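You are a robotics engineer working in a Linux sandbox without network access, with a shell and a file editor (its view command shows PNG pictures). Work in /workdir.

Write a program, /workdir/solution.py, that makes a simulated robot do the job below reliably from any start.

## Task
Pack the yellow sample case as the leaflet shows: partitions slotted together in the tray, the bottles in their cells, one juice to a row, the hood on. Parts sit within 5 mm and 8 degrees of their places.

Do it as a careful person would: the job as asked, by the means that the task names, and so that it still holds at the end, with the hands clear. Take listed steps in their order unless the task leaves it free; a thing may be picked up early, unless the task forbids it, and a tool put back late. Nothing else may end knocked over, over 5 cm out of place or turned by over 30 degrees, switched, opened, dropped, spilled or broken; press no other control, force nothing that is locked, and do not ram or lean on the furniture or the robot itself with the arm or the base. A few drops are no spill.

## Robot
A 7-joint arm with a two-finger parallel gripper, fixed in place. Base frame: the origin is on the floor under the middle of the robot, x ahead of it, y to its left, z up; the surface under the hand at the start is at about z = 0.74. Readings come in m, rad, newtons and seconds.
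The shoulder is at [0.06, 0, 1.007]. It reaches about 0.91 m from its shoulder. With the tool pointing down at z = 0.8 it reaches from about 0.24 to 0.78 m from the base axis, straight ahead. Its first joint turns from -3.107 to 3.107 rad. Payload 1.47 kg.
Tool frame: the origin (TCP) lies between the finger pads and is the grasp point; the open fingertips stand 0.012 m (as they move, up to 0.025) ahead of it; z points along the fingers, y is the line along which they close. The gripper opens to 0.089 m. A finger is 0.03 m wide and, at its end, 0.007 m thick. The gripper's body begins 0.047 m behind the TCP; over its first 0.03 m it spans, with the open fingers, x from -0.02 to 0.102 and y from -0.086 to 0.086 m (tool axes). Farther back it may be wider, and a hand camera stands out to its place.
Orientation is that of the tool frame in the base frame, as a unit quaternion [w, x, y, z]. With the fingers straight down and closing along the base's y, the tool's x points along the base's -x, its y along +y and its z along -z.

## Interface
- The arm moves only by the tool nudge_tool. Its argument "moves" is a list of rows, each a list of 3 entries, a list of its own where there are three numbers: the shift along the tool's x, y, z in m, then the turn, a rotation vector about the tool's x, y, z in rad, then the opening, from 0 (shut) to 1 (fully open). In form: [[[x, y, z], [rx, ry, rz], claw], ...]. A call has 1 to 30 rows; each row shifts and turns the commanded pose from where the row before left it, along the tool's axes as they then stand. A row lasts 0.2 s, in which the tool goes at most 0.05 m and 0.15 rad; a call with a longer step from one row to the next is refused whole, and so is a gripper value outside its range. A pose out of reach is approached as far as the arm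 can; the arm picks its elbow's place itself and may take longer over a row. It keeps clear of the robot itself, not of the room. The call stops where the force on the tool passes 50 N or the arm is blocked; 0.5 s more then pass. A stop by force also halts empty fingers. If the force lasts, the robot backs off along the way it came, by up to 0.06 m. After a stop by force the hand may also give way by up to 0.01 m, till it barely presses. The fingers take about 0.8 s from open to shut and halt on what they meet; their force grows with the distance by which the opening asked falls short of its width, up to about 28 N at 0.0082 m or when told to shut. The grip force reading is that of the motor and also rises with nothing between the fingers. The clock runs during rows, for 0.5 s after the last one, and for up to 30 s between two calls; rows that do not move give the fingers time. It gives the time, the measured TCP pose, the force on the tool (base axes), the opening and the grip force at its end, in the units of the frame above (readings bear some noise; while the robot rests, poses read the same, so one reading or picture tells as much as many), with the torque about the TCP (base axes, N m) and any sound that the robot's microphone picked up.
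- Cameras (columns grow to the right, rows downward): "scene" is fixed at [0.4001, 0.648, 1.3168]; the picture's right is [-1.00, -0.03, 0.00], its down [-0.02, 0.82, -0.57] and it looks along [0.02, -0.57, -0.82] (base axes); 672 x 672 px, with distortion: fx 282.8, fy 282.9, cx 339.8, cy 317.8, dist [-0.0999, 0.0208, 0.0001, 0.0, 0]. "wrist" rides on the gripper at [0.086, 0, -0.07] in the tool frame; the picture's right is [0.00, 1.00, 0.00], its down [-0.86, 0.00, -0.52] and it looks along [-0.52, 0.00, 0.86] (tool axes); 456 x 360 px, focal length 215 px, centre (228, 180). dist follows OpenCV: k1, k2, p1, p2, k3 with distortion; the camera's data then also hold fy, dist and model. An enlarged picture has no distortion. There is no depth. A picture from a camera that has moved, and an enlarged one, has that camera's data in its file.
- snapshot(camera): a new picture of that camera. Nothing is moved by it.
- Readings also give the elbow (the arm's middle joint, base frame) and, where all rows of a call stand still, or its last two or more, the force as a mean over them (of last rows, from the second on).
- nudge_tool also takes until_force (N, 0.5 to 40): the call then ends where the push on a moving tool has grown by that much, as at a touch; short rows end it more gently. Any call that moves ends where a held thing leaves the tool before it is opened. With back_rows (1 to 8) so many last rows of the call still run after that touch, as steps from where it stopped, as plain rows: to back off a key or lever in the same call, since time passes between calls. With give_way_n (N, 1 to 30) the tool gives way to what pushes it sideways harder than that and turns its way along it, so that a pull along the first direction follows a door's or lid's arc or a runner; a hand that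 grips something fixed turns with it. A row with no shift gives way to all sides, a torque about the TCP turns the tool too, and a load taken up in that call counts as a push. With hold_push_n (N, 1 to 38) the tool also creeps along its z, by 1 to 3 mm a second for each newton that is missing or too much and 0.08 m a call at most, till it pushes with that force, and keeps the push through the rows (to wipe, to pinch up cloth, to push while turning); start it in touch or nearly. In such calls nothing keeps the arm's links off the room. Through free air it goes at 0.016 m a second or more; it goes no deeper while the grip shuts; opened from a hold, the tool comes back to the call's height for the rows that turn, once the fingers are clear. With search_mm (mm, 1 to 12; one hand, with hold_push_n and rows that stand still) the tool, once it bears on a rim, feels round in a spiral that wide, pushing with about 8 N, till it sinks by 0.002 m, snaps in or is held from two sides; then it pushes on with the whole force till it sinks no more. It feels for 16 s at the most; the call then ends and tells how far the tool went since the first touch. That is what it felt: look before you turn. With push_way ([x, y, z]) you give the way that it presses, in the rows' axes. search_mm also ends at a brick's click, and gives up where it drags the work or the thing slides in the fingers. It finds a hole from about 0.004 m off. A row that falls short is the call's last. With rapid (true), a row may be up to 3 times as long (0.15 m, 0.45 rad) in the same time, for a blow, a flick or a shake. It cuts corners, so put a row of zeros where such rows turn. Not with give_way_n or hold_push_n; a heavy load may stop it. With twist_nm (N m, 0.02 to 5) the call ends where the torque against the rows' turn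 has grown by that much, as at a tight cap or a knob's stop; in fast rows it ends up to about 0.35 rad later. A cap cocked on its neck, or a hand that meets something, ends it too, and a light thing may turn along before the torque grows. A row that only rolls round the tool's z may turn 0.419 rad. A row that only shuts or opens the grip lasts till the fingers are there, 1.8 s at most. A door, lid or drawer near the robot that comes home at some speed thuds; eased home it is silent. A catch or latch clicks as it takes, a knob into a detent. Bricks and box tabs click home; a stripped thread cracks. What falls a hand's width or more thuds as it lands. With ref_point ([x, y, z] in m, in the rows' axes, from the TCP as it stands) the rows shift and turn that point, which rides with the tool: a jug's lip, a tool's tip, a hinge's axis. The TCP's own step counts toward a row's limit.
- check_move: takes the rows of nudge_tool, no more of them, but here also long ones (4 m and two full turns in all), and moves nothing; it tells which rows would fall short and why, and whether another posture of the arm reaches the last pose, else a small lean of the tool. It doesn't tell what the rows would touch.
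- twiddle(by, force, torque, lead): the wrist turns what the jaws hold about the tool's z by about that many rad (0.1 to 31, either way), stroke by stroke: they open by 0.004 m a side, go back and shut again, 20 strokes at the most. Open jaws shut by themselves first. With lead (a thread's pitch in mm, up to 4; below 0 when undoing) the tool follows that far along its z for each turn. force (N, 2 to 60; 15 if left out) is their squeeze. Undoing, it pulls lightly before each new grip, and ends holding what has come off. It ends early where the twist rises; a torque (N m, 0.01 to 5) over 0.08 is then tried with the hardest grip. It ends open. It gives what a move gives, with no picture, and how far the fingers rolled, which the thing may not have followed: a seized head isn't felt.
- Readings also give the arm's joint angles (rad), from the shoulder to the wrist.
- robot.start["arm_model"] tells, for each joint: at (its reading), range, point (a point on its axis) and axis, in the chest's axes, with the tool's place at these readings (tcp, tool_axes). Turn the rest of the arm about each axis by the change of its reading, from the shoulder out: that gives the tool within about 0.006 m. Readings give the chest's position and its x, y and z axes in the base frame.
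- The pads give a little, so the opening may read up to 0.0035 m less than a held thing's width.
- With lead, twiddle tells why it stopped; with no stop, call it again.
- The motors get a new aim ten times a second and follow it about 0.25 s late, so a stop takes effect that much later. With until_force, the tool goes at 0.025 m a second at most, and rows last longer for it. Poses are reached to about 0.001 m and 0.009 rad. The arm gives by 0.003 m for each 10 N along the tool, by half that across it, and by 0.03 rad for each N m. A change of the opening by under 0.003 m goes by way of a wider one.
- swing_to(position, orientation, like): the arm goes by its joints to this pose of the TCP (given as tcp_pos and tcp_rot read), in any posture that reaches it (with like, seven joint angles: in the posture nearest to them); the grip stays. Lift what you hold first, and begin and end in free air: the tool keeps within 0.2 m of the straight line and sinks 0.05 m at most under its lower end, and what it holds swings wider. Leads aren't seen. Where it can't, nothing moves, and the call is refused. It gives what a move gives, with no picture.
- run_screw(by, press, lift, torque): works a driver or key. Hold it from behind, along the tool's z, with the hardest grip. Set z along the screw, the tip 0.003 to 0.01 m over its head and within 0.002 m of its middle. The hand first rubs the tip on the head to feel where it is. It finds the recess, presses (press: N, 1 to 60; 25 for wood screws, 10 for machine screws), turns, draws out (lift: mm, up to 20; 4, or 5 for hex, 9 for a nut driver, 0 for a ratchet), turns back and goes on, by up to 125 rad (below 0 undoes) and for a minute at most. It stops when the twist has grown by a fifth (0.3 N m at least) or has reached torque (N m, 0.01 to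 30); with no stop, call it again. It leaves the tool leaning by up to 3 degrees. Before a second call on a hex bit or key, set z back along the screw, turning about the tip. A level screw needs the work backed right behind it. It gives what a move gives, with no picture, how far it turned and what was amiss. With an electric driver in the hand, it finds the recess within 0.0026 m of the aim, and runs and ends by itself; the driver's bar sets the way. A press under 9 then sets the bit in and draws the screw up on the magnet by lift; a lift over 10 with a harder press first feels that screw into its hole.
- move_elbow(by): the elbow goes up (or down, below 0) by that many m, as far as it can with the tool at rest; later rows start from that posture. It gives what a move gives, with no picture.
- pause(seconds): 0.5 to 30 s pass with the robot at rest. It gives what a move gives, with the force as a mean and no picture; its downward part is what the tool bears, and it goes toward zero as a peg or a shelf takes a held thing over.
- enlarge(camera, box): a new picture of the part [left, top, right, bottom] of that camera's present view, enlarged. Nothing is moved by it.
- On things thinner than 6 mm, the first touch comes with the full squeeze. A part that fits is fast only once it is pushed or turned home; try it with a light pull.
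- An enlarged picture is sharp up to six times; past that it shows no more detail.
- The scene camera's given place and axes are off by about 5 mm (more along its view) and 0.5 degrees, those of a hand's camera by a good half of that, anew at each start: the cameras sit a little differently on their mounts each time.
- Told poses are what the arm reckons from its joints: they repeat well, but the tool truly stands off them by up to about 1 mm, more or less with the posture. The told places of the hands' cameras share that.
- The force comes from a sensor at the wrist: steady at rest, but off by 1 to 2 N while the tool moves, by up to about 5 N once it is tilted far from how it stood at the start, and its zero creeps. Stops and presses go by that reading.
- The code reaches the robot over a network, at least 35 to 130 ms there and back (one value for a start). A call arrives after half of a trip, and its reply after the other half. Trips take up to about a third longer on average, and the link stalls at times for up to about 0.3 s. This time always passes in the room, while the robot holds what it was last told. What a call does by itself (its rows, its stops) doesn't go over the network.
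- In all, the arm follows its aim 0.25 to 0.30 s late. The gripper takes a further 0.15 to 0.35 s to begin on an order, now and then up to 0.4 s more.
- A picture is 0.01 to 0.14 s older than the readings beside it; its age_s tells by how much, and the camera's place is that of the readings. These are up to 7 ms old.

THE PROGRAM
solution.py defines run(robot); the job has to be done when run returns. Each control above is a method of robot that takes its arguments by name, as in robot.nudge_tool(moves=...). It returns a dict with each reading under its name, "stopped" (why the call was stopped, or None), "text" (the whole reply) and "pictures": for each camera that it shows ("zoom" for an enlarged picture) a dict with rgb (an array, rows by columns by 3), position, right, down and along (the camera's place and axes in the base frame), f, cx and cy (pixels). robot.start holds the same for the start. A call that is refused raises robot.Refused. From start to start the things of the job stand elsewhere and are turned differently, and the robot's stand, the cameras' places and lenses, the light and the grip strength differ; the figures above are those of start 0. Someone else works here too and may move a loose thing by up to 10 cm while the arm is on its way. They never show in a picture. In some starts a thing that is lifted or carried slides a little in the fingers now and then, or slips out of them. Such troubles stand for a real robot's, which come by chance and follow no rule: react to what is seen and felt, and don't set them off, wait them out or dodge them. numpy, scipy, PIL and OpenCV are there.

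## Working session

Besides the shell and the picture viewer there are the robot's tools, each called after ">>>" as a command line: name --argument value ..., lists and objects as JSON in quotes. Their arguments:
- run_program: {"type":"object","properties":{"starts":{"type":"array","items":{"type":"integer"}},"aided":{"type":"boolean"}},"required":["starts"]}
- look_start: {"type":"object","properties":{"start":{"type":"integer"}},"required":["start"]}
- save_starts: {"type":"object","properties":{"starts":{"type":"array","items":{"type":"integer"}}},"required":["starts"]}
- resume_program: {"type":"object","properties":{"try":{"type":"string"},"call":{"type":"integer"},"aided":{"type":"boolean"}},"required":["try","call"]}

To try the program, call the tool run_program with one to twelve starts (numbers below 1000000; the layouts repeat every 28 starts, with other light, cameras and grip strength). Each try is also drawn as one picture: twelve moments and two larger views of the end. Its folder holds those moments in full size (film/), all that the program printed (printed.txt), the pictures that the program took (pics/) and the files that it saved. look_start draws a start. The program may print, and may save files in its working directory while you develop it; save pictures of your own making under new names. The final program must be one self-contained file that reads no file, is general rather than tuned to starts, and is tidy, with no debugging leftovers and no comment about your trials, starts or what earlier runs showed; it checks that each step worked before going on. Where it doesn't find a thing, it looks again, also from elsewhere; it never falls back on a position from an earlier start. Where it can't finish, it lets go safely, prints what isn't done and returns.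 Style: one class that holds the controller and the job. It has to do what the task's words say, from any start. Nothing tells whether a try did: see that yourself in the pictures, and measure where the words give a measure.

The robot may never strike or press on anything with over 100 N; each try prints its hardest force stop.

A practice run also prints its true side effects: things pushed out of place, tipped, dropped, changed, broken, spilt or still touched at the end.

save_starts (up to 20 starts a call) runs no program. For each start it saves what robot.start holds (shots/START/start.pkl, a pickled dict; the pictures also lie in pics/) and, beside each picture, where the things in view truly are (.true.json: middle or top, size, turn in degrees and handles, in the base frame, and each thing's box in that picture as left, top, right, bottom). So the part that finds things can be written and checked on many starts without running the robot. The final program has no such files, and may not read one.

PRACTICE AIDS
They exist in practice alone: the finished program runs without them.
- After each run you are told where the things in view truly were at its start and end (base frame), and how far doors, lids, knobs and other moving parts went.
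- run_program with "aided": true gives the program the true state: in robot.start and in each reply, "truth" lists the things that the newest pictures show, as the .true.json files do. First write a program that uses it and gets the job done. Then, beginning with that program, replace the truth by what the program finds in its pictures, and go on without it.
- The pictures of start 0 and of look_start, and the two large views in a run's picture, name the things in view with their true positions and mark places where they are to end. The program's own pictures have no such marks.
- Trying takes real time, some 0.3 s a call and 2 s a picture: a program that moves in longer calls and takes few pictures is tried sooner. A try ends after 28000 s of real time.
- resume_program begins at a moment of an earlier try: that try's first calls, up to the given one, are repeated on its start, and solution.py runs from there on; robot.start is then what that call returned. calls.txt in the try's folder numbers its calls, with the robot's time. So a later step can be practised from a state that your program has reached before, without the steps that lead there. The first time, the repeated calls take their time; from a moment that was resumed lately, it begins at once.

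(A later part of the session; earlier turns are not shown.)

View /tmp/s.png

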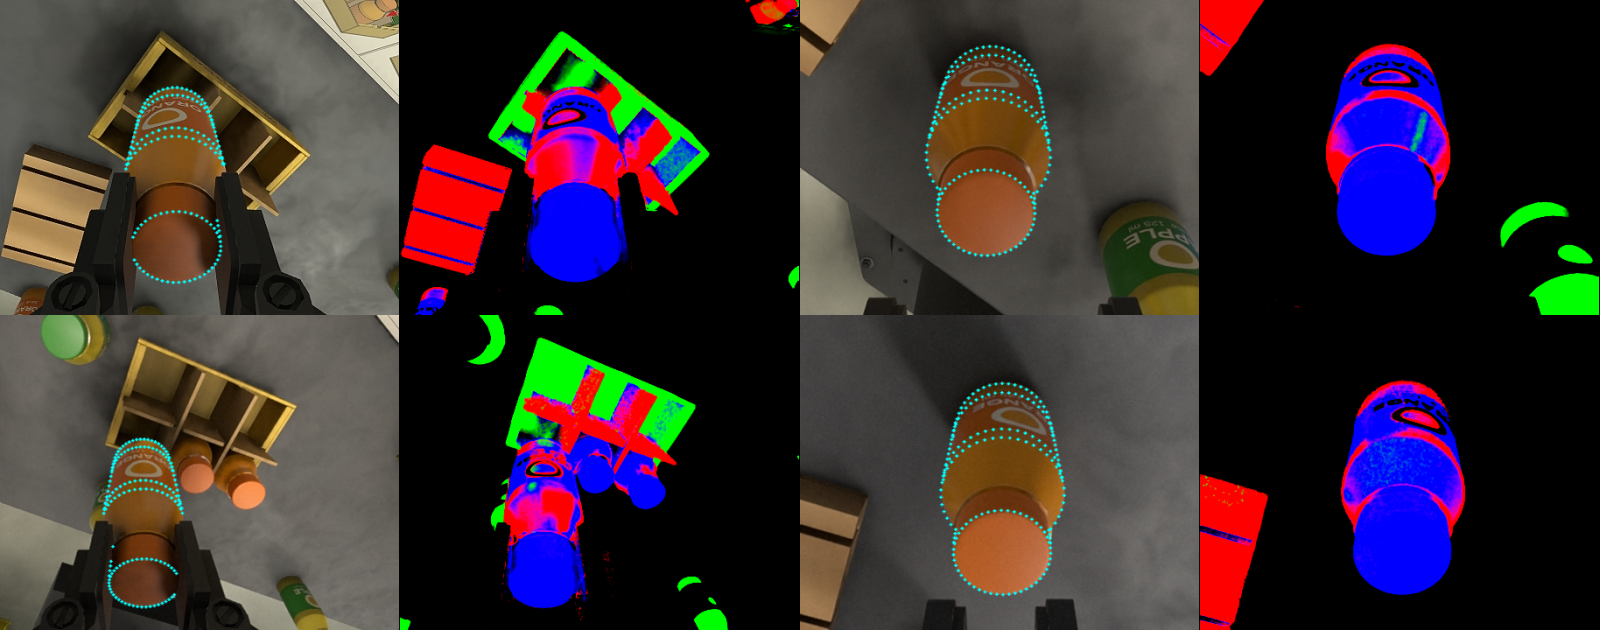

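```bash
cd /workdir; ls; wc -l src/*.py; cat mk.sh; cat src/a_geometry.py src/b_helpers.py
```

```text
dev
final.py
log.txt
mk.sh
old
ov.py
pics
runs
shots
solution.py
src
start0
tab.py
  164 src/a_geometry.py
  132 src/b_helpers.py
  172 src/c_arm.py
  384 src/d_eyes.py
  386 src/e_job.py
   81 src/z_debug.py
 1319 total
#!/bin/sh
# usage: mk.sh [final | "python list of parts to drop on purpose"]
cd /workdir; cat src/a_*.py src/b_*.py src/c_*.py src/d_*.py src/e_*.py > final.py
if [ "$1" = final ]; then cp final.py solution.py; else cat final.py src/z_debug.py > solution.py; echo "SCENARIO = ${1:-[]}" >> solution.py; fi
python -c "import solution"
"""Pack the sample case: partitions, two rows of bottles, hood.

The parts are found in pictures of the hand camera by fitting models of their shapes. Right before a part
goes in, it is measured in the fingers, in the same picture as the tray. Lengths are in metres unless a
name or a remark says mm; poses are 4 x 4 matrices in the base frame.
"""
from functools import lru_cache
from itertools import product
from types import SimpleNamespace as Rec

import cv2
import numpy as np
from scipy.ndimage import gaussian_filter1d
from scipy.spatial import ConvexHull, cKDTree
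from scipy.spatial.transform import Rotation

MM = 0.001
DEG = np.pi / 180
UP = np.array([0.0, 0.0, 1.0])
SHOULDER = np.array([0.06, 0.0, 1.007])
TABLE = 0.74
inv = np.linalg.inv
norm = np.linalg.norm


def unit(v):
    return v / norm(v, axis=-1, keepdims=True)


def pose(place=(0, 0, 0), turn=(0, 0, 0)):
    T = np.eye(4)
    T[:3, :3] = Rotation.from_rotvec(turn).as_matrix()
    T[:3, 3] = place
    return T


def turn_of(T):
    return Rotation.from_matrix(T[:3, :3]).as_rotvec()


def apply(T, points):
    return points @ T[:3, :3].T + T[:3, 3]


def heading(T):
    return np.arctan2(T[1, 0], T[0, 0])


def tilt(T):
    return np.arccos(np.clip(T[2, 2], -1, 1))


def slant(tool):
    return np.pi - tilt(tool)


def raised(T, by):
    return pose(by * UP) @ T


def solid(corners, skin):
    """A convex body: its corners, the planes that bound it and points spread over its surface."""
    corners = np.array(corners, float) * MM
    planes = np.unique(ConvexHull(corners).equations.round(7), axis=0)
    return Rec(corners=corners, planes=planes, skin=np.array(skin, float) * MM)


def box(xs, ys, zs):
    grid = product(*(np.linspace(a, b, int(abs(b - a) / 8) + 2) for a, b in (xs, ys, zs)))
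    skin = [p for p in grid if p[0] in xs or p[1] in ys or p[2] in zs]
    return solid(list(product(xs, ys, zs)), skin)


def circle(z, radius, count):
    return [(radius * np.cos(a), radius * np.sin(a), z) for a in np.arange(count) * 2 * np.pi / count]


def cone(z0, r0, z1, r1):
    levels = np.linspace((z0, r0), (z1, r1), int((z1 - z0) / 8) + 2)
    return solid(circle(z0, r0, 24) + circle(z1, r1, 24), [p for z, r in levels for p in circle(z, r, 14)])


def loop(points):
    return list(zip(points, points[1:] + points[:1]))


def rectangle(xs, ys, z):
    return loop([(xs[0], ys[0], z), (xs[1], ys[0], z), (xs[1], ys[1], z), (xs[0], ys[1], z)])


def box_edges(xs, ys, zs):
    posts = [((x, y, zs[0]), (x, y, zs[1])) for x in xs for y in ys]
    return rectangle(xs, ys, zs[0]) + rectangle(xs, ys, zs[1]) + posts


def shape(solids, edges=(), flanks=()):
    """A model: solids, edges that show in a picture, and round flanks (z0, r0, z1, r1); given in mm."""
    skin = np.vstack([s.skin for s in solids])
    return Rec(solids=solids, skin=skin, middle=(skin.min(0) + skin.max(0)) / 2,
               edges=np.array(edges, float).reshape(-1, 2, 3) * MM, flanks=np.array(flanks, float) * MM)


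def card_shape(profile, spans):
    """A partition, 3 mm thick, from its outline (x, z) and the boxes (xs, zs) that fill it."""
    edges = [e for y in (-1.5, 1.5) for e in loop([(x, y, z) for x, z in profile])]
    edges += [((x, -1.5, z), (x, 1.5, z)) for x, z in profile]
    return shape([box(xs, (-1.5, 1.5), zs) for xs, zs in spans], edges)


def mirrored(half):
    return half + [(-x, z) for x, z in reversed(half)]


def tray_shape():
    solids = [box((-79, 79), (-50, 50), (0, 3))]
    edges = box_edges((-78.9, 78.9), (-49.9, 49.9), (0.5, 49.9))
    rim = []
    for s in (1, -1):
        solids += [box((-79, 79), (47 * s, 50 * s), (0, 50)), box((76 * s, 79 * s), (-47, 47), (0, 50))]
        solids += [box((70.5 * s, 76 * s), ys, (0, 50)) for ys in ((-47, -2.2), (2.2, 47))]
        half = [(70.3, -46.6), (70.3, -2.2), (75.8, -2.2), (75.8, 2.2), (70.3, 2.2), (70.3, 46.6)]
        rim += [(x * s, y * s, 49.9) for x, y in half]
    return shape(solids, edges + loop(rim))


def bottle_shape():
    flanks = [(3, 21, 72.5, 21), (72.5, 21, 93, 11.5), (98.5, 14, 111.7, 14)]
    rings = [(2.5, 20.7), (18, 21), (63.8, 21), (72.5, 21), (111.7, 13.8)]
    return shape([cone(0, 21, 72.5, 21), cone(72.5, 21, 95, 11), cone(95, 14, 112, 14)],
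                 [e for z, r in rings for e in loop(circle(z, r, 48))], flanks)


def fingertips(opening):
    """How far the fingertips stand ahead of the tool's origin."""
    return 0.0255 - 0.013 * (opening / 0.089) ** 2


@lru_cache
def hand_shape(opening):
    """Palm, knuckles and fingers in the tool frame, a little larger than they are."""
    gap, tip = opening / MM / 2, fingertips(opening) / MM
    solids = [box((-22, 30), (-60, 60), (-110, -47))]
    for s in (1, -1):
        solids += [box((-16, 16), (gap * s, (gap + 8) * s), (0, tip)),
                   box((-17, 17), (gap * s, (gap + 16) * s), (-30, 0)),
                   box((-20, 20), (gap * s, (gap + 44) * s), (-80, -30))]
    return shape(solids)


# Each model stands on its origin, with x along its length.
TRAY = tray_shape()
BOTTLE = bottle_shape()
LABEL_AND_CAP = np.array([p for z in (20, 30, 40, 50, 60, 101, 106, 110) for p in circle(z, 15 - z / 20, 9)]) * MM
LYING = pose((-56 * MM, 0, 21 * MM), (0, np.pi / 2, 0))  # a bottle on its side, cap along x
LONG = card_shape(
    mirrored([(72, 0), (75, 3), (75, 80), (29, 80), (25.7, 76.5), (25.7, 40), (21.3, 40), (21.3, 76.5), (18, 80)]),
    [((-75, 75), (0, 40)), ((-75, -25.7), (40, 80)), ((-21.3, 21.3), (40, 80)), ((25.7, 75), (40, 80))])
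SHORT = card_shape(mirrored([(2.2, 40), (2.2, 3.5), (5.5, 0), (46, 0), (46, 80)]),
                   [((-46, 46), (40, 80)), ((-46, -2.2), (0, 40)), ((2.2, 46), (0, 40))])
FLAT = pose((-40 * MM, 0, 1.5 * MM), (0, 0, np.pi / 2)) @ pose(turn=(np.pi / 2, 0, 0))  # a partition, top along x
HOOD = shape([box((-83.5, 83.5), (-54, 54), (0, 101.5)), box((-44, 44), (-3, 3), (101.5, 131))],
             box_edges((-83.4, 83.4), (-53.9, 53.9), (0.5, 101.4)) + rectangle((-44, 44), (-3, 3), 131))
HOLDER = shape([box((-40, 40), (-62, 62), (0, 24))], box_edges((-40, 40), (-62, 62), (0.5, 24)))
WRIST = shape([box((20, 104), (-40, 40), (-110, -47)), box((-48, 48), (-55, 55), (-300, -77))])  # with the camera


def ray_hits(solids, eye, points, shrink=0.0):
    """Whether the stretch from the eye to each point passes through one of the solids."""
    hit = np.zeros(len(points), bool)
    for body in solids:
        outside = body.planes[:, :3] @ eye + body.planes[:, 3] + shrink
        rate = (points - eye) @ body.planes[:, :3].T + 1e-12
        at = -outside / rate
        hit |= np.where(rate < 0, at, 0).max(1, initial=0) < np.where(rate > 0, at, 1).min(1, initial=1)
    return hit


def gap_to(solids, points):
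    """How far the nearest of the points is from the solids, at least; below 0 inside."""
    return min((points @ s.planes[:, :3].T + s.planes[:, 3]).max(1).min() for s in solids)


def outline(model, eye):
    """The model's edges, with the lines along which its round flanks turn away from the eye."""
    edges = [model.edges]
    for z0, r0, z1, r1 in model.flanks:
        cosine = (r0 + (r1 - r0) * (eye[2] - z0) / (z1 - z0)) / max(norm(eye[:2]), 1e-6)
        if abs(cosine) < 0.95:
            for a in np.arctan2(eye[1], eye[0]) + np.arccos(cosine) * np.array([1, -1]):
                edges.append([[(r * np.cos(a), r * np.sin(a), z) for z, r in ((z0, r0), (z1, r1))]])
    return np.concatenate(edges)


def pixels(view, points):
    """Where points in the camera's frame show in the picture."""
    return view.f * points[..., :2] / np.maximum(points[..., 2:], 1e-3) + view.centre


def sample(image, at):
    at = np.ascontiguousarray(at, np.float32)
    return cv2.remap(image, at, None, cv2.INTER_LINEAR, borderMode=cv2.BORDER_CONSTANT)


def shadow(view, model, T, margin=1):
    """The pixels that a model covers at a pose."""
    mask = np.zeros(view.rgb.shape[:2], np.uint8)
    for body in model.solids:
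        corners = pixels(view, apply(inv(view.camera) @ T, body.corners))
        cv2.fillConvexPoly(mask, cv2.convexHull(np.clip(corners, -2e4, 2e4).round().astype(np.int32)), 1)
    return cv2.dilate(mask, np.ones((2 * margin + 1,) * 2)) > 0


def colour_classes(rgb):
    """How surely each pixel of a white-balanced picture is of each colour of the job, from 0 to 1."""
    hue, sat, value = cv2.split(cv2.cvtColor(rgb / 255, cv2.COLOR_RGB2HSV))

    def over(x, edge, width):
        return np.clip((x - edge) / width + 0.5, 0, 1)

    lit = over(value, 0.09, 0.06)
    warm = over(hue, 8, 6) * over(-hue, -37, 3)
    return {'yellow': lit * over(hue, 36.5, 3) * over(-hue, -62, 6) * over(sat, 0.42, 0.1),
            'green': lit * over(hue, 68, 10) * over(-hue, -150, 10) * over(sat, 0.28, 0.1),
            'orange': lit * warm * np.maximum(over(-hue, -26.5, 3) * over(sat, 0.45, 0.1), over(sat, 0.76, 0.1)),
            'brown': lit * warm * over(hue, 25.5, 3) * over(sat, 0.31, 0.08) * over(-sat, -0.82, 0.1)}


def climb(score, guesses, spread, random, brood, rounds=4):
    """Random search: keep the best guesses and try ever closer round them. Gives the best and its score."""
    for _ in range(rounds):
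        best = guesses[np.argsort(-score(guesses))[:30]]
        spread = spread * 0.45
        guesses = np.vstack([best, best[random.integers(len(best), size=brood)]
                             + spread * random.normal(size=(brood, len(spread)))])
    scores = score(guesses)
    return guesses[scores.argmax()], scores.max()


def freedom(x=0.0, y=0.0, z=0.0, rx=0.0, ry=0.0, rz=0.0):
    """How uncertain a pose is along and about its axes; given in mm and degrees."""
    return np.r_[np.array([x, y, z]) * MM, np.array([rx, ry, rz]) * DEG]


def hand(place, yaw, lean=0.0):
    """A downward tool pose with the camera on the side `yaw`; the fingers point out that way by `lean`."""
    return pose(place, (0, 0, yaw)) @ pose(turn=(np.pi, 0, 0)) @ pose(turn=(0, lean, 0))


def hold(pad, lean, width, depth=12, cost=0.0):
    """A way to grip: the tool's pose in the part's frame, with the pads bearing at `pad`; given in mm and degrees."""
    return Rec(T=hand(np.array(pad) * MM, 0, lean * DEG) @ pose((0, 0, -depth * MM)), width=width * MM, cost=cost)


def edge_hold(x, side):
    """A lying partition between the very fingertips, by its top and bottom edge."""
    T = pose((x * MM, 0, 40 * MM), (side * np.pi / 2, 0, 0)) @ pose((0, 0, -fingertips(0.088)))
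    return Rec(T=T, width=80 * MM, cost=abs(x) / 200)


def upright(T):
    return pose(T[:3, 3], (0, 0, heading(T)))


def bearing(place):
    return np.arctan2(place[1] - SHOULDER[1], place[0] - SHOULDER[0])


def stretch(T):
    """How far upper arm and forearm have to span for a tool pose; they can span 0.649."""
    wrist = T[:3, 3] - 0.247 * T[:3, 2] - SHOULDER
    along = wrist @ T[:3, 2]
    return np.hypot(norm(wrist - along * T[:3, 2]) - 0.076, along)


def polar(T):
    """A tool pose as radius, bearing, height, slant to the left and inward, and roll: 0 with the camera outside."""
    turn = bearing(T[:3, 3])
    R = pose(turn=(0, 0, -turn)) @ T @ pose(turn=(np.pi, 0, 0))
    slant = np.cross(UP, R[:3, 2]) / np.sinc(tilt(R) / np.pi)
    return np.r_[norm(T[:2, 3] - SHOULDER[:2]), turn, T[2, 3], slant[:2], heading(pose(turn=-slant) @ R)]


def from_polar(radius, turn, height, left=0.0, inward=0.0, rolled=0.0):
    return (pose(SHOULDER * [1, 1, 0], (0, 0, turn)) @ pose((radius, 0, height), (left, inward, 0))
            @ hand((0, 0, 0), rolled))


def roll(T):
    return polar(T)[5]


def between(A, B, step):
    """Poses on the straight way from A to B, close enough to each other for one row."""
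    shift, turn = B[:3, 3] - A[:3, 3], turn_of(B @ inv(A))
    count = int(max(norm(shift) / step, norm(turn) / min(0.12, 6 * step + 0.03)) + 0.999) or 1
    return [pose(A[:3, 3] + t * shift, t * turn) @ pose(-A[:3, 3]) @ A for t in np.arange(1, count + 1) / count]
```

```bash
cd /workdir; cat src/c_arm.py
```

```text
class CasePacker:
    """Controller and job. A step that goes wrong raises RuntimeError; the job then looks afresh and goes on."""

    MOUNT = pose((0.0862, 0, -0.0704), (0, -31.1 * DEG, 0)) @ pose(turn=(0, 0, np.pi / 2))  # camera on the tool
    PAD = 12 * MM  # from the tool's origin to where the pads bear
    CARRY = 1.01  # tool height at which a held part passes over everything of the job
    SQUEEZE = 1.2 * MM  # by how much the fingers shut past the edges of a lying partition
    LIFT = 1.8 * MM
    PATIENCE = 10
    SPAN = 0.641  # the most that the arm is asked to stretch
    FAST, GENTLE, CREEP = 0.035, 0.012, 0.0015  # way per row: in free air, among things, into a fit

    def __init__(self, robot):
        self.robot = robot
        self.random = np.random.default_rng(0)
        self.mount = self.MOUNT.copy()
        self.gain = np.ones(3, np.float32)
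        self.table_tone = None
        self.table = np.eye(4)  # on its front edge, with x across the table
        self.overview = []
        self.claw = 1.0
        self.held = self.grip = self.grip_width = None
        self.take_readings(robot.start)

        def part(name, model, tint, racked=False, **more):
            return Rec(name=name, shape=model, tint=tint, T=None, packed=False, racked=racked, **more)

        def card(name, model, slot, pads, seat, gates):
            end = model.skin[:, 0].max() / MM - 14
            rim = [((x * end, 0, z), lean) for x, z in product((-1, 0, 1), (14, 40, 66)) for lean in range(0, 360, 20)]
            return part(name, model, 'brown', True, slot=pose((0, slot * MM, 6 * MM)), seat=seat, gates=gates,
                        holds=[hold((x, 0, 64), lean, 3, cost=abs(x - pads[0]) / 100)
                               for x in pads for lean in range(-16, 17, 2)],
                        makeshifts=[hold(pad, lean, 3) for pad, lean in rim if pad != (0, 0, 40)],
                        edge_holds=[edge_hold(x, side) for x in np.linspace(-end, end, 5) for side in (1, -1)],
                        free=freedom(4, 0.6, 4, 0.3, 3, 0.3))

        def bottle(name, colour, x, y):
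            return part(name, BOTTLE, 'any', colour=colour, seat=pose((x * MM, y * MM, 3 * MM)), gates=(0.080, 0.047),
                        holds=[hold((0, 0, 103), lean, 28) for lean in range(-15, 46, 3)],
                        makeshifts=[hold((0, 0, z), lean, width, 16, cost) for lean in range(-180, 180, 15)
                                    for z, width, cost in ((56, 42, 0), (25, 42, 0.2), (103, 28, 0.2))],
                        free=freedom(3, 0.7, 4, 1.5, 3))

        # seat: the part's pose in the tray; gates: heights over the seat at which its foot passes a rim;
        # holds: grips with which it can go in; makeshifts: other grips; free: how it can slide in the fingers.
        self.tray = part('tray', TRAY, 'yellow')
        self.holder = part('holder', HOLDER, 'brown', home=None)
        self.cards = [card('long partition', LONG, 48, (4, -18, 45), pose((0, 0, 3 * MM)), (0.047,))] + [
            card(f'short partition {n}', SHORT, slot, (-24, 24), pose((x * MM, 0, 3 * MM), (0, 0, np.pi / 2)),
                 (0.080, 0.047)) for n, slot, x in ((1, 0, 23.5), (2, -48, -23.5))]
        self.bottles = [bottle(f'{juice} bottle {n}', colour, 47.6 * (n - 2), y) for juice, colour, y
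                        in (('orange', 'orange', 24.25), ('apple', 'green', -24.25)) for n in (1, 2, 3)]
        self.hood = part('hood', HOOD, 'yellow', seat=pose((0, 0, 18.5 * MM)), gates=(0.065, 0.0315),
                         holds=[hold((0, 0, 118), lean, 6) for lean in range(-16, 17, 2)], makeshifts=[],
                         free=freedom(3, 0.6, 4, 0.5, 3, 0.5))
        self.steps = self.cards + self.bottles + [self.hood]

    def known(self):
        """The things whose places are known; what is held or packed goes with the hand or the tray."""
        for part in self.steps:
            if part.packed and self.tray.T is not None:
                part.T = self.tray.T @ part.seat
        return [p for p in [self.tray, self.holder] + self.steps if p.T is not None]

    # ---------------------------------------------------------------- moving

    def take_readings(self, reply):
        w, x, y, z = reply['tcp_rot']
        self.tool = pose(reply['tcp_pos'], Rotation.from_quat([x, y, z, w]).as_rotvec())
        self.width = max(reply['grip_width'], 0.0)
        self.force = np.array(reply['ft_force'])
        if self.held:
            self.held.T = self.tool @ self.grip

    def send(self, rows, **limits):
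        """One call to the arm. Tells whether it ran to its end."""
        reply = self.robot.nudge_tool(moves=[[list(map(float, shift)), list(map(float, turn)), self.claw]
                                             for shift, turn in rows], **limits)
        self.take_readings(reply)
        if self.held and (self.width < 0.5 * self.grip_width or 'left the tool' in (reply['stopped'] or '')):
            part, self.held = self.held, None
            part.T = None
            raise RuntimeError(f'the {part.name} slipped out of the fingers')
        return not reply['stopped']

    def follow(self, path, **limits):
        """Take the tool through the poses. Tells whether it got through without being stopped."""
        path = [P for A, B in zip([self.tool] + path, path) for P in between(A, B, 0.04)]
        for first in range(0, len(path), 30):
            chunk = path[first:first + 30]
            steps = [inv(A) @ B for A, B in zip([self.tool] + chunk, chunk)]
            if not self.send([(D[:3, 3], turn_of(D)) for D in steps], **limits):
                return False
            miss = inv(self.tool) @ chunk[-1]
            if norm(miss[:3, 3]) > 8 * MM or norm(turn_of(miss)) > 0.03:
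                raise RuntimeError('the arm fell short of a pose')
        return True

    def in_reach(self, T):
        """The pose, slanted outward about the held part's foot if the arm can't reach it as it is."""
        pivot = (T @ self.grip if self.held else T)[:3, 3]
        nudge = pose(pivot, 0.004 * unit(np.cross(pivot - SHOULDER, UP))) @ pose(-pivot)
        for _ in range(250):
            if stretch(T) <= self.SPAN:
                break
            T = nudge @ T
        return T

    def feel(self, T, step, force):
        """Go straight toward a pose until the push grows by that force. Tells whether the tool got there."""
        return self.follow([self.in_reach(P) for P in between(self.tool, T, step)], until_force=force)

    def line(self, T, step=FAST):
        if not self.follow([self.in_reach(P) for P in between(self.tool, T, step)]):
            raise RuntimeError('the arm met something on its way')

    def rise(self):
        """Get up over everything; empty fingers first draw back from what they were round."""
        if not self.held and self.tool[2, 3] < TABLE + 0.16:
            self.line(self.tool @ pose((0, 0, -0.05)), self.GENTLE)
        if self.tool[2, 3] < self.CARRY - 0.01:
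            self.line(raised(self.tool, self.CARRY - self.tool[2, 3]), self.GENTLE if self.held else self.FAST)

    def travel(self, T):
        """Swing round the robot to a pose over the work, drawing in on the way to pass before the leaflet."""
        self.rise()
        start, end = polar(self.tool), polar(T)
        end[2] = max(end[2], self.CARRY)
        corners = np.array([start, start, end, end])
        if abs(end[1] - start[1]) > 0.2:
            corners[1:3, 0] = np.minimum(corners[1:3, 0], 0.58)
        path = []
        for a, b in zip(corners, corners[1:]):
            d = b - a
            count = int(max(norm(d[:3] * [1, a[0], 1]) / self.FAST, (abs(d[5] + d[1]) + norm(d[3:5])) / 0.11) + 0.99)
            path += [self.in_reach(from_polar(*(a + d * (k + 1) / count))) for k in range(count)]
        if not self.follow(path):
            raise RuntimeError('the arm met something on its way')

    def go(self, T):
        """Get to a pose: straight if it is near, else over the top of everything."""
        D = inv(self.tool) @ T
        if norm(T[:2, 3] - self.tool[:2, 3]) > 0.07 or norm(turn_of(D)) > 0.3:
            self.travel(T)
        self.line(T)

    def rest(self):
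        """Let the arm settle. Gives the upward force on the tool."""
        self.send([((0, 0, 0), (0, 0, 0))] * 2)
        return self.force[2]

    def set_opening(self, width):
        self.claw = float(np.clip(width / 0.089, 0, 1))
        self.send([((0, 0, 0), (0, 0, 0))])

    def grasp(self, part, grip, width):
        """Shut the fingers on a part that will then sit at `grip` in the tool's frame."""
        edgewise = width > 0.05  # card buckles unless it is held lightly
        self.set_opening(width - self.SQUEEZE if edgewise else 0)
        self.rest()
        if not 0.5 * width < self.width < width + 3 * MM:
            self.set_opening(self.width + 0.025)
            raise RuntimeError(f'the fingers missed the {part.name}')
        self.held, self.grip, self.grip_width = part, grip, width
        part.T = self.tool @ grip

    def release(self, play=0.010):
        self.held = None
        self.set_opening(self.width + play)
```

```bash
cd /workdir; cat src/d_eyes.py
```

```text
    # ---------------------------------------------------------------- seeing

    def snap(self, points=None):
        """A picture from the hand's camera, enlarged round the points if some are given."""
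        if points is None:
            return self.view_of(self.robot.snapshot(camera='wrist')['pictures']['wrist'])
        lens = self.robot.start['pictures']['wrist']
        size = np.array(lens['rgb'].shape[1::-1], float)
        at = pixels(Rec(f=lens['f'], centre=[lens['cx'], lens['cy']]), apply(inv(self.tool @ self.mount), points))
        low, high = at.min(0).clip(0, size), at.max(0).clip(0, size)
        half = size / 2 * np.clip(((high - low + 36) / size).max(), 1 / 5, 1)
        middle = ((low + high) / 2).clip(half, size - half)
        window = np.r_[middle - half, middle + half].round().tolist()
        return self.view_of(self.robot.enlarge(camera='wrist', box=window)['pictures']['zoom'])

    def view_of(self, picture):
        """A picture with the tool's pose and what is needed to measure in it."""
        view = Rec(rgb=picture['rgb'].astype(np.float32), f=picture['f'], tool=self.tool.copy(),
                   centre=np.array([picture['cx'], picture['cy']]) - 0.5, hand=hand_shape(self.width))
        view.camera = view.tool @ self.mount
        view.in_sight = ~shadow(view, view.hand, view.tool)
        if self.held:
            view.in_sight &= ~shadow(view, self.held.shape, self.held.T, margin=20)
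        self.develop(view)
        return view

    def develop(self, view):
        balanced = cv2.GaussianBlur(view.rgb * self.gain, (0, 0), 0.7)
        view.classes = colour_classes(balanced)
        view.classes['any'] = sum(view.classes.values()).clip(0, 1)
        view.unclaimed = {tint: image.copy() for tint, image in view.classes.items()}
        red, green, blue = cv2.split(balanced)
        view.tones = cv2.merge([(red + green + blue) / 3, red - green, 0.7 * (green - blue)])

    def balance(self, views):
        """Take the colour cast from the grey table, the darker part of all that has little colour."""
        rgb = np.vstack([view.rgb[view.in_sight] for view in views])
        grey = rgb[rgb.min(1) > 0.7 * rgb.max(1)]
        grey = np.median(grey[grey.sum(1) <= np.percentile(grey.sum(1), 40)], axis=0)
        self.gain = (grey.mean() / grey).astype(np.float32)
        self.table_tone = grey.mean()
        for view in views:
            self.develop(view)

    def edge_points(self, part, view):
        """Points on the part's edges that the camera can see, in the part's frame; with the edge's direction
        and a weight by which long edges don't drown the short ones."""
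        to_camera = inv(view.camera) @ part.T
        eye = inv(to_camera)[:3, 3]
        edges = outline(part.shape, eye)
        along = edges[:, 1] - edges[:, 0]
        seen_length = norm(np.diff(pixels(view, apply(to_camera, edges)), axis=1)[:, 0], axis=1)
        counts = np.where(seen_length > 2, np.clip(seen_length / 6, 1, 150), 0).astype(int)
        which = np.repeat(np.arange(len(edges)), counts)
        share = np.concatenate([(np.arange(n) + 1) / (n + 1) for n in counts])
        points = edges[which, 0] + along[which] * share[:, None]
        at = pixels(view, apply(to_camera, points))
        keep = ((at > 4) & (at < np.array(view.rgb.shape[1::-1]) - 5)).all(1)
        for aside in (-4 * MM, 4 * MM):  # an edge that is only just in sight may as well be hidden
            keep[keep] = ~ray_hits(part.shape.solids, eye + aside * to_camera[0, :3], points[keep], shrink=0.4 * MM)
        for model, T in [(view.hand, view.tool)] + [(p.shape, p.T) for p in self.known() if p is not part]:
            into = inv(T) @ part.T
            keep[keep] = ~ray_hits(model.solids, apply(into, eye), apply(into, points[keep]))
        which = which[keep]
        return points[keep], unit(along[which]), np.minimum(2, (np.bincount(which)[which] / 5) ** -0.7)

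    def edge_profiles(self, part, view, frame, spread, reach):
        """For each edge point: how much 101 places across it look like that edge, the step between them,
        how far the point moves across with each freedom of the part and of the camera, and its weight."""
        points, along, weight = self.edge_points(part, view)
        if not len(points):
            return np.zeros((0, 101)), np.zeros(0), np.zeros((0, 12)), np.zeros(0)
        to_camera, to_frame = inv(view.camera) @ part.T, inv(frame) @ view.camera
        X = apply(to_camera, points)
        across = np.cross(X, along @ to_camera[:3, :3].T)
        across /= norm(across[:, :2], axis=1, keepdims=True)
        normal = across @ to_frame[:3, :3].T
        moves = np.hstack([normal, np.cross(apply(to_frame, X), normal), -across, -np.cross(X, across)]) * spread

        pixel = X[:, 2] / view.f
        step = np.maximum(np.maximum(reach * norm(moves, axis=1), 2 * MM) / 50, 0.4 * pixel)
        offsets = np.arange(-55, 56) * (step / pixel)[:, None]
        at = pixels(view, X)[:, None] + offsets[..., None] * across[:, None, :2]
        within = sample(np.ones(view.rgb.shape[:2], np.float32), at) > 0.99
        contrast = 5 * norm(gaussian_filter1d(sample(view.tones, at), 2, axis=1, order=1), axis=2)
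        contrast = contrast[:, 5:-5] * (within[:, :-10] & within[:, 10:])

        # The part's own colour has to lie on the side where the model has its body.
        colour = sample(view.classes[part.tint], at)
        for side, own in ((-1, colour[:, :-10]), (1, colour[:, 10:])):
            beside = X + side * np.maximum(5 * step, 0.4 * MM)[:, None] * across * [1, 1, 0]
            body = ray_hits(part.shape.solids, inv(to_camera)[:3, 3], apply(inv(to_camera), 5 * beside))
            doubt = np.where(body[:, None], 0.75 * (1 - own), 0.4 * own)
            contrast *= (1 - doubt) / (1 + body[:, None] * doubt ** 3 * contrast / 12)
        return contrast, step, moves, weight

    def fit(self, part, views, free, frame=None, mount_free=freedom()):
        """Move the part's model onto its edges in the views, within its freedom about `frame` (its own by
        default), and the camera's mount within its own. Gives the share of the edges that were found."""
        frame = part.T.copy() if frame is None else frame
        T0, mount0 = part.T.copy(), self.mount.copy()
        spread = np.r_[free, mount_free]
        x, support = np.zeros(12), 0.0
        for reach, near in ((3.2, None), (1.0, None), (0, 0.7 * MM), (0, 0.45 * MM), (0, 0.35 * MM)):
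            contrast, step, moves, weight = (np.concatenate(a) for a in zip(
                *(self.edge_profiles(part, view, frame, spread, reach) for view in views)))
            if len(step) < 12:
                return 0.0
            if near is None:
                x = self.search_edges(contrast, moves / step[:, None], weight, x, (spread > 0) * reach / 3)
            else:
                x, support = self.snap_to_edges(contrast, step, moves, weight, x, np.maximum(near, 4 * step))
            d = x * spread
            part.T = frame @ pose(d[:3], d[3:6]) @ inv(frame) @ T0
            self.mount = mount0 @ pose(d[6:9], d[9:])
            for view in views:
                view.camera = view.tool @ self.mount
        return support

    def fit_in_hand(self, part, views):
        """Measure how the held part sits in the fingers, in which it may have slid down."""
        fits, before = [], part.T
        for slid in (0, 0.007, 0.014, 0.021):
            part.T = raised(before, -slid)
            fits.append((self.fit(part, views, part.free, views[0].tool @ pose((0, 0, self.PAD))) - 2 * slid, part.T))
        support, part.T = max(fits, key=lambda fit: fit[0])
        return support

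    def search_edges(self, contrast, moves, weight, x, spread):
        rows = self.random.permutation(len(moves))[:600]
        merit = np.pad(contrast[rows] / (contrast[rows] + 15), ((0, 0), (1, 1))) * weight[rows, None]

        def score(guesses):
            at = np.clip(51.5 + (guesses - x) @ moves[rows].T, 0, 102).astype(int)
            return merit[np.arange(len(rows)), at].sum(1) - 0.3 * (guesses ** 2).sum(1)

        guesses = x + 1.2 * spread * self.random.normal(size=(4000, 12)) * self.random.uniform(0.2, 1.2, (4000, 1))
        return climb(score, np.vstack([x, guesses]), spread, self.random, 1500)[0]

    @staticmethod
    def snap_to_edges(contrast, step, moves, weight, x, near):
        """Robust least squares on the nearest clear edge of each profile."""
        peaks = (contrast[:, 1:-1] > contrast[:, :-2]) & (contrast[:, 1:-1] >= contrast[:, 2:])
        merit = peaks * contrast[:, 1:-1] * np.exp(-0.5 * (np.arange(-49, 50) * (step / near)[:, None]) ** 2)
        rows, best = np.arange(len(step)), merit.argmax(1) + 1
        before, peak, after = (contrast[rows, best + k] for k in (-1, 0, 1))
        found = (best - 50 + 0.5 * (before - after) / np.minimum(before - 2 * peak + after, -1e-6)) * step
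        trust = peak ** 2 / (peak ** 2 + 12 ** 2) * (merit.max(1) > 0.5)
        d = np.zeros(12)
        for _ in range(8):
            pull = weight * trust / (0.25 * near ** 2 + 2 * (found - moves @ d) ** 2)
            d = np.linalg.solve(moves.T * pull @ moves + np.eye(12), moves.T @ (pull * found) - x)
        fits = (trust > 0.15) & (abs(found - moves @ d) < np.maximum(near, 0.7 * MM))
        return x + d, np.average(fits, weights=weight)

    @staticmethod
    def claim(parts, views):
        """Mark the pixels that these parts account for, so that the search for others passes them by."""
        for part, view in product(parts, views):
            covered = shadow(view, part.shape, part.T)
            for tint, image in view.unclaimed.items():
                image[covered] *= 0.1 if part.tint in (tint, 'any') else 0.6

    def colour_score(self, points, tint, views):
        """A function that rates poses (place and turn, one to a row) by how well the points then show that colour."""
        points = points[self.random.permutation(len(points))[:130]]
        images = []
        for view in views:
            bright = view.tones[..., 0] > 1.6 * self.table_tone
            merit = view.unclaimed[tint] - (1 - view.classes['any']) * np.where(bright, 0.6, 1.5)
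            images.append(np.float32(np.dstack([merit * view.in_sight, view.in_sight])))

        def score(guesses):
            turns = Rotation.from_rotvec(guesses[:, 3:]).as_matrix()
            world = np.float32(points @ turns.transpose(0, 2, 1) + guesses[:, None, :3])
            total = sum(sample(image, pixels(view, cv2.transform(world, inv(view.camera)[:3])))
                        for view, image in zip(views, images))
            sunk = np.maximum(TABLE - world[..., 2].min(1), 0)
            return (total[..., 0] / np.maximum(total[..., 1], 2)).mean(1) - 20 * sunk

        return score

    def seek(self, points, tint, views):
        """The place and heading on the table at which the points best fall on that colour in all views."""
        grid = np.array(list(product(np.arange(-0.35, 1.0, 0.012), np.arange(-0.75, 1.0, 0.012), [TABLE])))
        grid = np.pad(grid[abs(norm(grid[:, :2] - SHOULDER[:2], axis=1) - 0.58) < 0.37], ((0, 0), (0, 3)))
        core = self.random.permutation(points)[:20] * [0.4, 0.4, 1]
        seeds = grid[np.argsort(-self.colour_score(core, tint, views)(grid))[:250]]
        guesses = np.repeat(seeds, 12, axis=0) + self.random.normal(size=(3000, 6)) * freedom(6, 6, rz=230)
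        best, merit = climb(self.colour_score(points, tint, views), guesses, freedom(20, 20, rz=35), self.random, 400)
        return pose(best[:3], best[3:]), merit

    def seek_in_space(self, part, views):
        """A pose near the part's last one, turned any way, in which it best falls on its colour."""
        points, tint = (LABEL_AND_CAP, part.colour) if part.shape is BOTTLE else (part.shape.skin, part.tint)
        places = apply(part.T, part.shape.middle) + self.random.normal(size=(6000, 3)) * 0.025
        turns = Rotation.from_quat(self.random.normal(size=(6000, 4))).as_rotvec()
        if part is self.hood:
            turns = self.random.normal(size=(6000, 3)) * [0.15, 0.15, 1.5]
        score = self.colour_score(points - part.shape.middle, tint, views)
        best = climb(score, np.hstack([places, turns]), freedom(25, 25, 25, 35, 35, 35), self.random, 1200, 5)[0]
        return pose(best[:3], best[3:]) @ pose(-part.shape.middle)

    def ground_at(self, points):
        """In how many pictures of the overview each point lies before something pale, and before the dark table."""
        seen = sum(sample(view.ground, pixels(view, apply(inv(view.camera), points))) for view in self.overview)
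        return seen[..., 0], seen[..., 1]

    def on_table(self, points):
        """Whether the table top, and nothing pale, lies beneath all of these points."""
        pale, dark = self.ground_at((points * [1, 1, 0] + TABLE * UP)[None])
        return (pale <= 0.3 * dark + 0.3).all() and apply(inv(self.table), points)[:, 0].min() > 0

    def find_table(self):
        """Find the table's front edge, where the pale floor ends and the dark top begins."""
        across, along = np.array(list(product((-0.012, -0.003, 0.003, 0.012), np.linspace(-0.6, 0.6, 40)))).T

        def score(guesses):
            x, cos, sin = guesses[:, :1] + across, np.cos(guesses[:, 1:]), np.sin(guesses[:, 1:])
            pale, dark = self.ground_at(np.dstack([cos * x - sin * along, sin * x + cos * along, 0 * x + TABLE]))
            return (np.sign(across) * (dark - pale) / np.maximum(dark + pale, 1)).mean(1)

        guesses = np.array(list(product(np.arange(0.15, 0.55, 0.01), np.arange(-1, 1.8, 0.03))))
        (distance, turn), _ = climb(score, guesses, np.array([0.01, 0.03]), self.random, 200)
        self.table = pose(turn=(0, 0, turn)) @ pose((distance, 0, TABLE))

    # ---------------------------------------------------------------- finding the things

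    def sweep(self):
        """Pictures straight down from an arc over the table, each way for as long as things lie ahead."""
        views, first = {}, np.clip(bearing(self.tool[:3, 3]), -0.6, 1.5) + self.random.uniform(-0.2, 0.2)
        for way in (1, -1):
            for k in range(0, 7 * way, way):
                if not -1.2 < first + 0.42 * k < 2.2:
                    break
                if k not in views:
                    self.travel(from_polar(0.5, first + 0.42 * k, 1.15, inward=-0.47))
                    self.rest()
                    views[k] = self.snap()
                rgb = views[k].rgb
                vivid = (rgb.min(2) < 0.5 * rgb.max(2)) & (rgb[..., 2] < rgb[..., 1]) & (rgb[..., 1] > 50)
                left, right = np.array_split(vivid & views[k].in_sight, 2, axis=1)
                if (left if way > 0 else right).sum() < 60 and k != 0:
                    break
        return list(views.values())

    def survey(self):
        """Take an overview of the table and find everything on it."""
        self.rise()
        if not self.held:
            self.set_opening(0.089)
        self.overview = self.sweep()
        self.balance(self.overview)
        for view in self.overview:
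            bare = view.in_sight & (view.classes['any'] < 0.3)
            bright = view.tones[..., 0] > 1.6 * self.table_tone
            view.ground = np.float32(np.dstack([bare & bright, bare & ~bright]))
        self.find_table()
        self.find_things(self.overview)

    def find_things(self, views):
        """The big things come first, so that the small ones are not taken for bits of them."""

        def find(part, points, tint, rests=(np.eye(4),), least=0.14):
            finds = [(*self.seek(apply(rest, points), tint, views), rest) for rest in rests]
            T, merit, rest = max(finds, key=lambda found: found[1])
            if part in (self.tray, self.holder) and part.T is not None and T[:2, 0] @ part.T[:2, 0] < 0:
                T = T @ pose(turn=(0, 0, np.pi))
            part.T = T @ rest if merit > least else None
            self.claim([part] * (merit > least), views)

        if self.held is not self.hood:
            find(self.hood, HOOD.skin, 'yellow', least=0.4)
        find(self.tray, TRAY.skin, 'yellow', least=0.05)
        find(self.holder, np.vstack([HOLDER.skin] + [apply(c.slot, c.shape.skin) for c in self.racked()]), 'brown')
        self.fill_rack()
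        self.claim([p for p in self.known() if p.packed or p.racked], views)
        for part in reversed(self.cards + self.bottles):  # the next bottle to go in is the least plain one
            if part.packed or part.racked or part is self.held:
                continue
            if part.shape is BOTTLE:
                find(part, LABEL_AND_CAP, part.colour, (np.eye(4), LYING), 0.1)
            else:
                find(part, part.shape.skin, 'brown', (FLAT, np.eye(4)), -0.1)

    def racked(self):
        return [card for card in self.cards if card.racked]

    def fill_rack(self):
        for card in self.racked():
            card.T = None if self.holder.T is None else self.holder.T @ card.slot

    def look_at(self, parts, T, margin=0.0):
        """An enlarged picture of the parts from a tool pose."""
        self.go(T)
        self.rest()
        points = np.vstack([apply(p.T, p.shape.skin) for p in parts])
        return self.snap(np.vstack([points + margin * way for way in np.vstack([np.eye(3), -np.eye(3)])]))

    def look_round(self, part, stations, margin=0.0):
        """Pictures of a part from stations, each a turn of the hand and a height over the table."""
        middle = apply(part.T, part.shape.middle) * [1, 1, 0] + TABLE * UP
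        return [self.look_at([part], hand(middle + height * UP, bearing(middle) + turn) @ pose((-0.02, 0, 0)), margin)
                for turn, height in stations]

    def fit_on_table(self, part, views, doubt):
        """Refine where a thing stands, given in mm how far off it may be. Tells whether it is there."""
        before = part.T
        if self.fit(part, views, freedom(doubt, doubt, rz=0.5 * doubt * (part.shape is not BOTTLE))) > 0.55:
            return True
        part.T = before
        return False

    def calibrate(self):
        """Find how the camera sits on the hand from pictures of the tray from all round."""
        if self.tray.T is None:
            raise RuntimeError('the tray was not found')
        views = self.look_round(self.tray, ((-1.4, 0.20), (0, 0.28), (0, 0.17), (1.4, 0.20)))
        for doubt in (6, 2):
            self.fit(self.tray, views, freedom(doubt, doubt, rz=doubt / 2), mount_free=freedom(3, 3, 3, 0.3, 0.3, 0.3))
        if min(self.fit(self.tray, [view], freedom(0.4, 0.4)) for view in views) < 0.6:
            self.mount = self.MOUNT.copy()
            raise RuntimeError('the pictures of the tray disagree')
        for view in self.overview:
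            view.camera = view.tool @ self.mount

    @staticmethod
    def stands(part):
        return tilt(part.T) < 3 * DEG and abs(part.T[2, 3] - TABLE) < 2 * MM

    def locate(self, part):
        """Look closely at a loose part, from where the hand will take it."""
        if part.T is None or self.tray.T is None:
            raise RuntimeError(f'the {part.name} or the tray was not found')
        if part.racked or (part.tint != 'brown' and self.stands(part)):
            grip = self.best_grip(part)
            yaw = min(self.turns_of(part, part.T), key=lambda T: abs(roll(hand(T[:3, 3], heading(T)))))
            over = raised(grip.tool, 0.075) if grip else hand(part.T[:3, 3] + 0.18 * UP, heading(yaw))
            if part.racked:
                return self.locate_in_rack(part, over)
            if self.fit_on_table(part, [self.look_at([part], over)], 7):
                return
        self.locate_stray(part)

    def locate_in_rack(self, card, over):
        things = [self.holder] + self.racked()
        views = [self.look_at(things, over @ pose((0, side, 0))) for side in (-0.028, 0.028)]
        if not self.fit_on_table(self.holder, views, 6):
            raise RuntimeError('the holder is not where it was')
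        if self.holder.home is None:
            self.holder.home = self.holder.T
        self.fill_rack()
        for other in sorted(self.racked(), key=lambda c: c is card):
            support = self.fit(other, views, freedom(6, 0.8, 0.3, 2.5, 0.2, 0.7))
        if support < 0.55:
            card.racked = False
            raise RuntimeError(f'the {card.name} is not in its slot')

    def locate_stray(self, part):
        """Find a part that may lie or lean in any way, and the things round it."""
        views = self.look_round(part, ((-1.6, 0.22), (0, 0.22), (1.6, 0.22)), margin=0.05)
        guess, part.T = part.T, None
        for other in self.known():
            if not other.racked and not other.packed and self.stands(other):
                self.fit_on_table(other, views, 4)
        self.fill_rack()
        self.claim(self.known(), views)
        part.T = guess
        starts = [guess, self.tray.T @ part.seat] + [self.seek_in_space(part, views) for _ in range(3)]
        flips = {'any': (0, np.pi), 'brown': np.arange(4) * np.pi / 2, 'yellow': (0,)}[part.tint]
        middle, fits = part.shape.middle, []
        for T, flip in product(starts, flips):
            part.T = T @ pose(middle, (0, flip, 0)) @ pose(-middle)
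            if flip and norm(apply(inv(guess) @ T, middle) - middle) > 0.1:
                continue
            for doubt in (4, 1.5):
                free = freedom(doubt, doubt, doubt, doubt, doubt, doubt * (part.shape is not BOTTLE))
                support = self.fit(part, views, free, part.T @ pose(middle))
            fits.append((support, part.T))
        support, part.T = max(fits, key=lambda fit: fit[0])
        if support < 0.5:
            part.T = guess
            raise RuntimeError(f'the {part.name} is not where it seemed to be')
```

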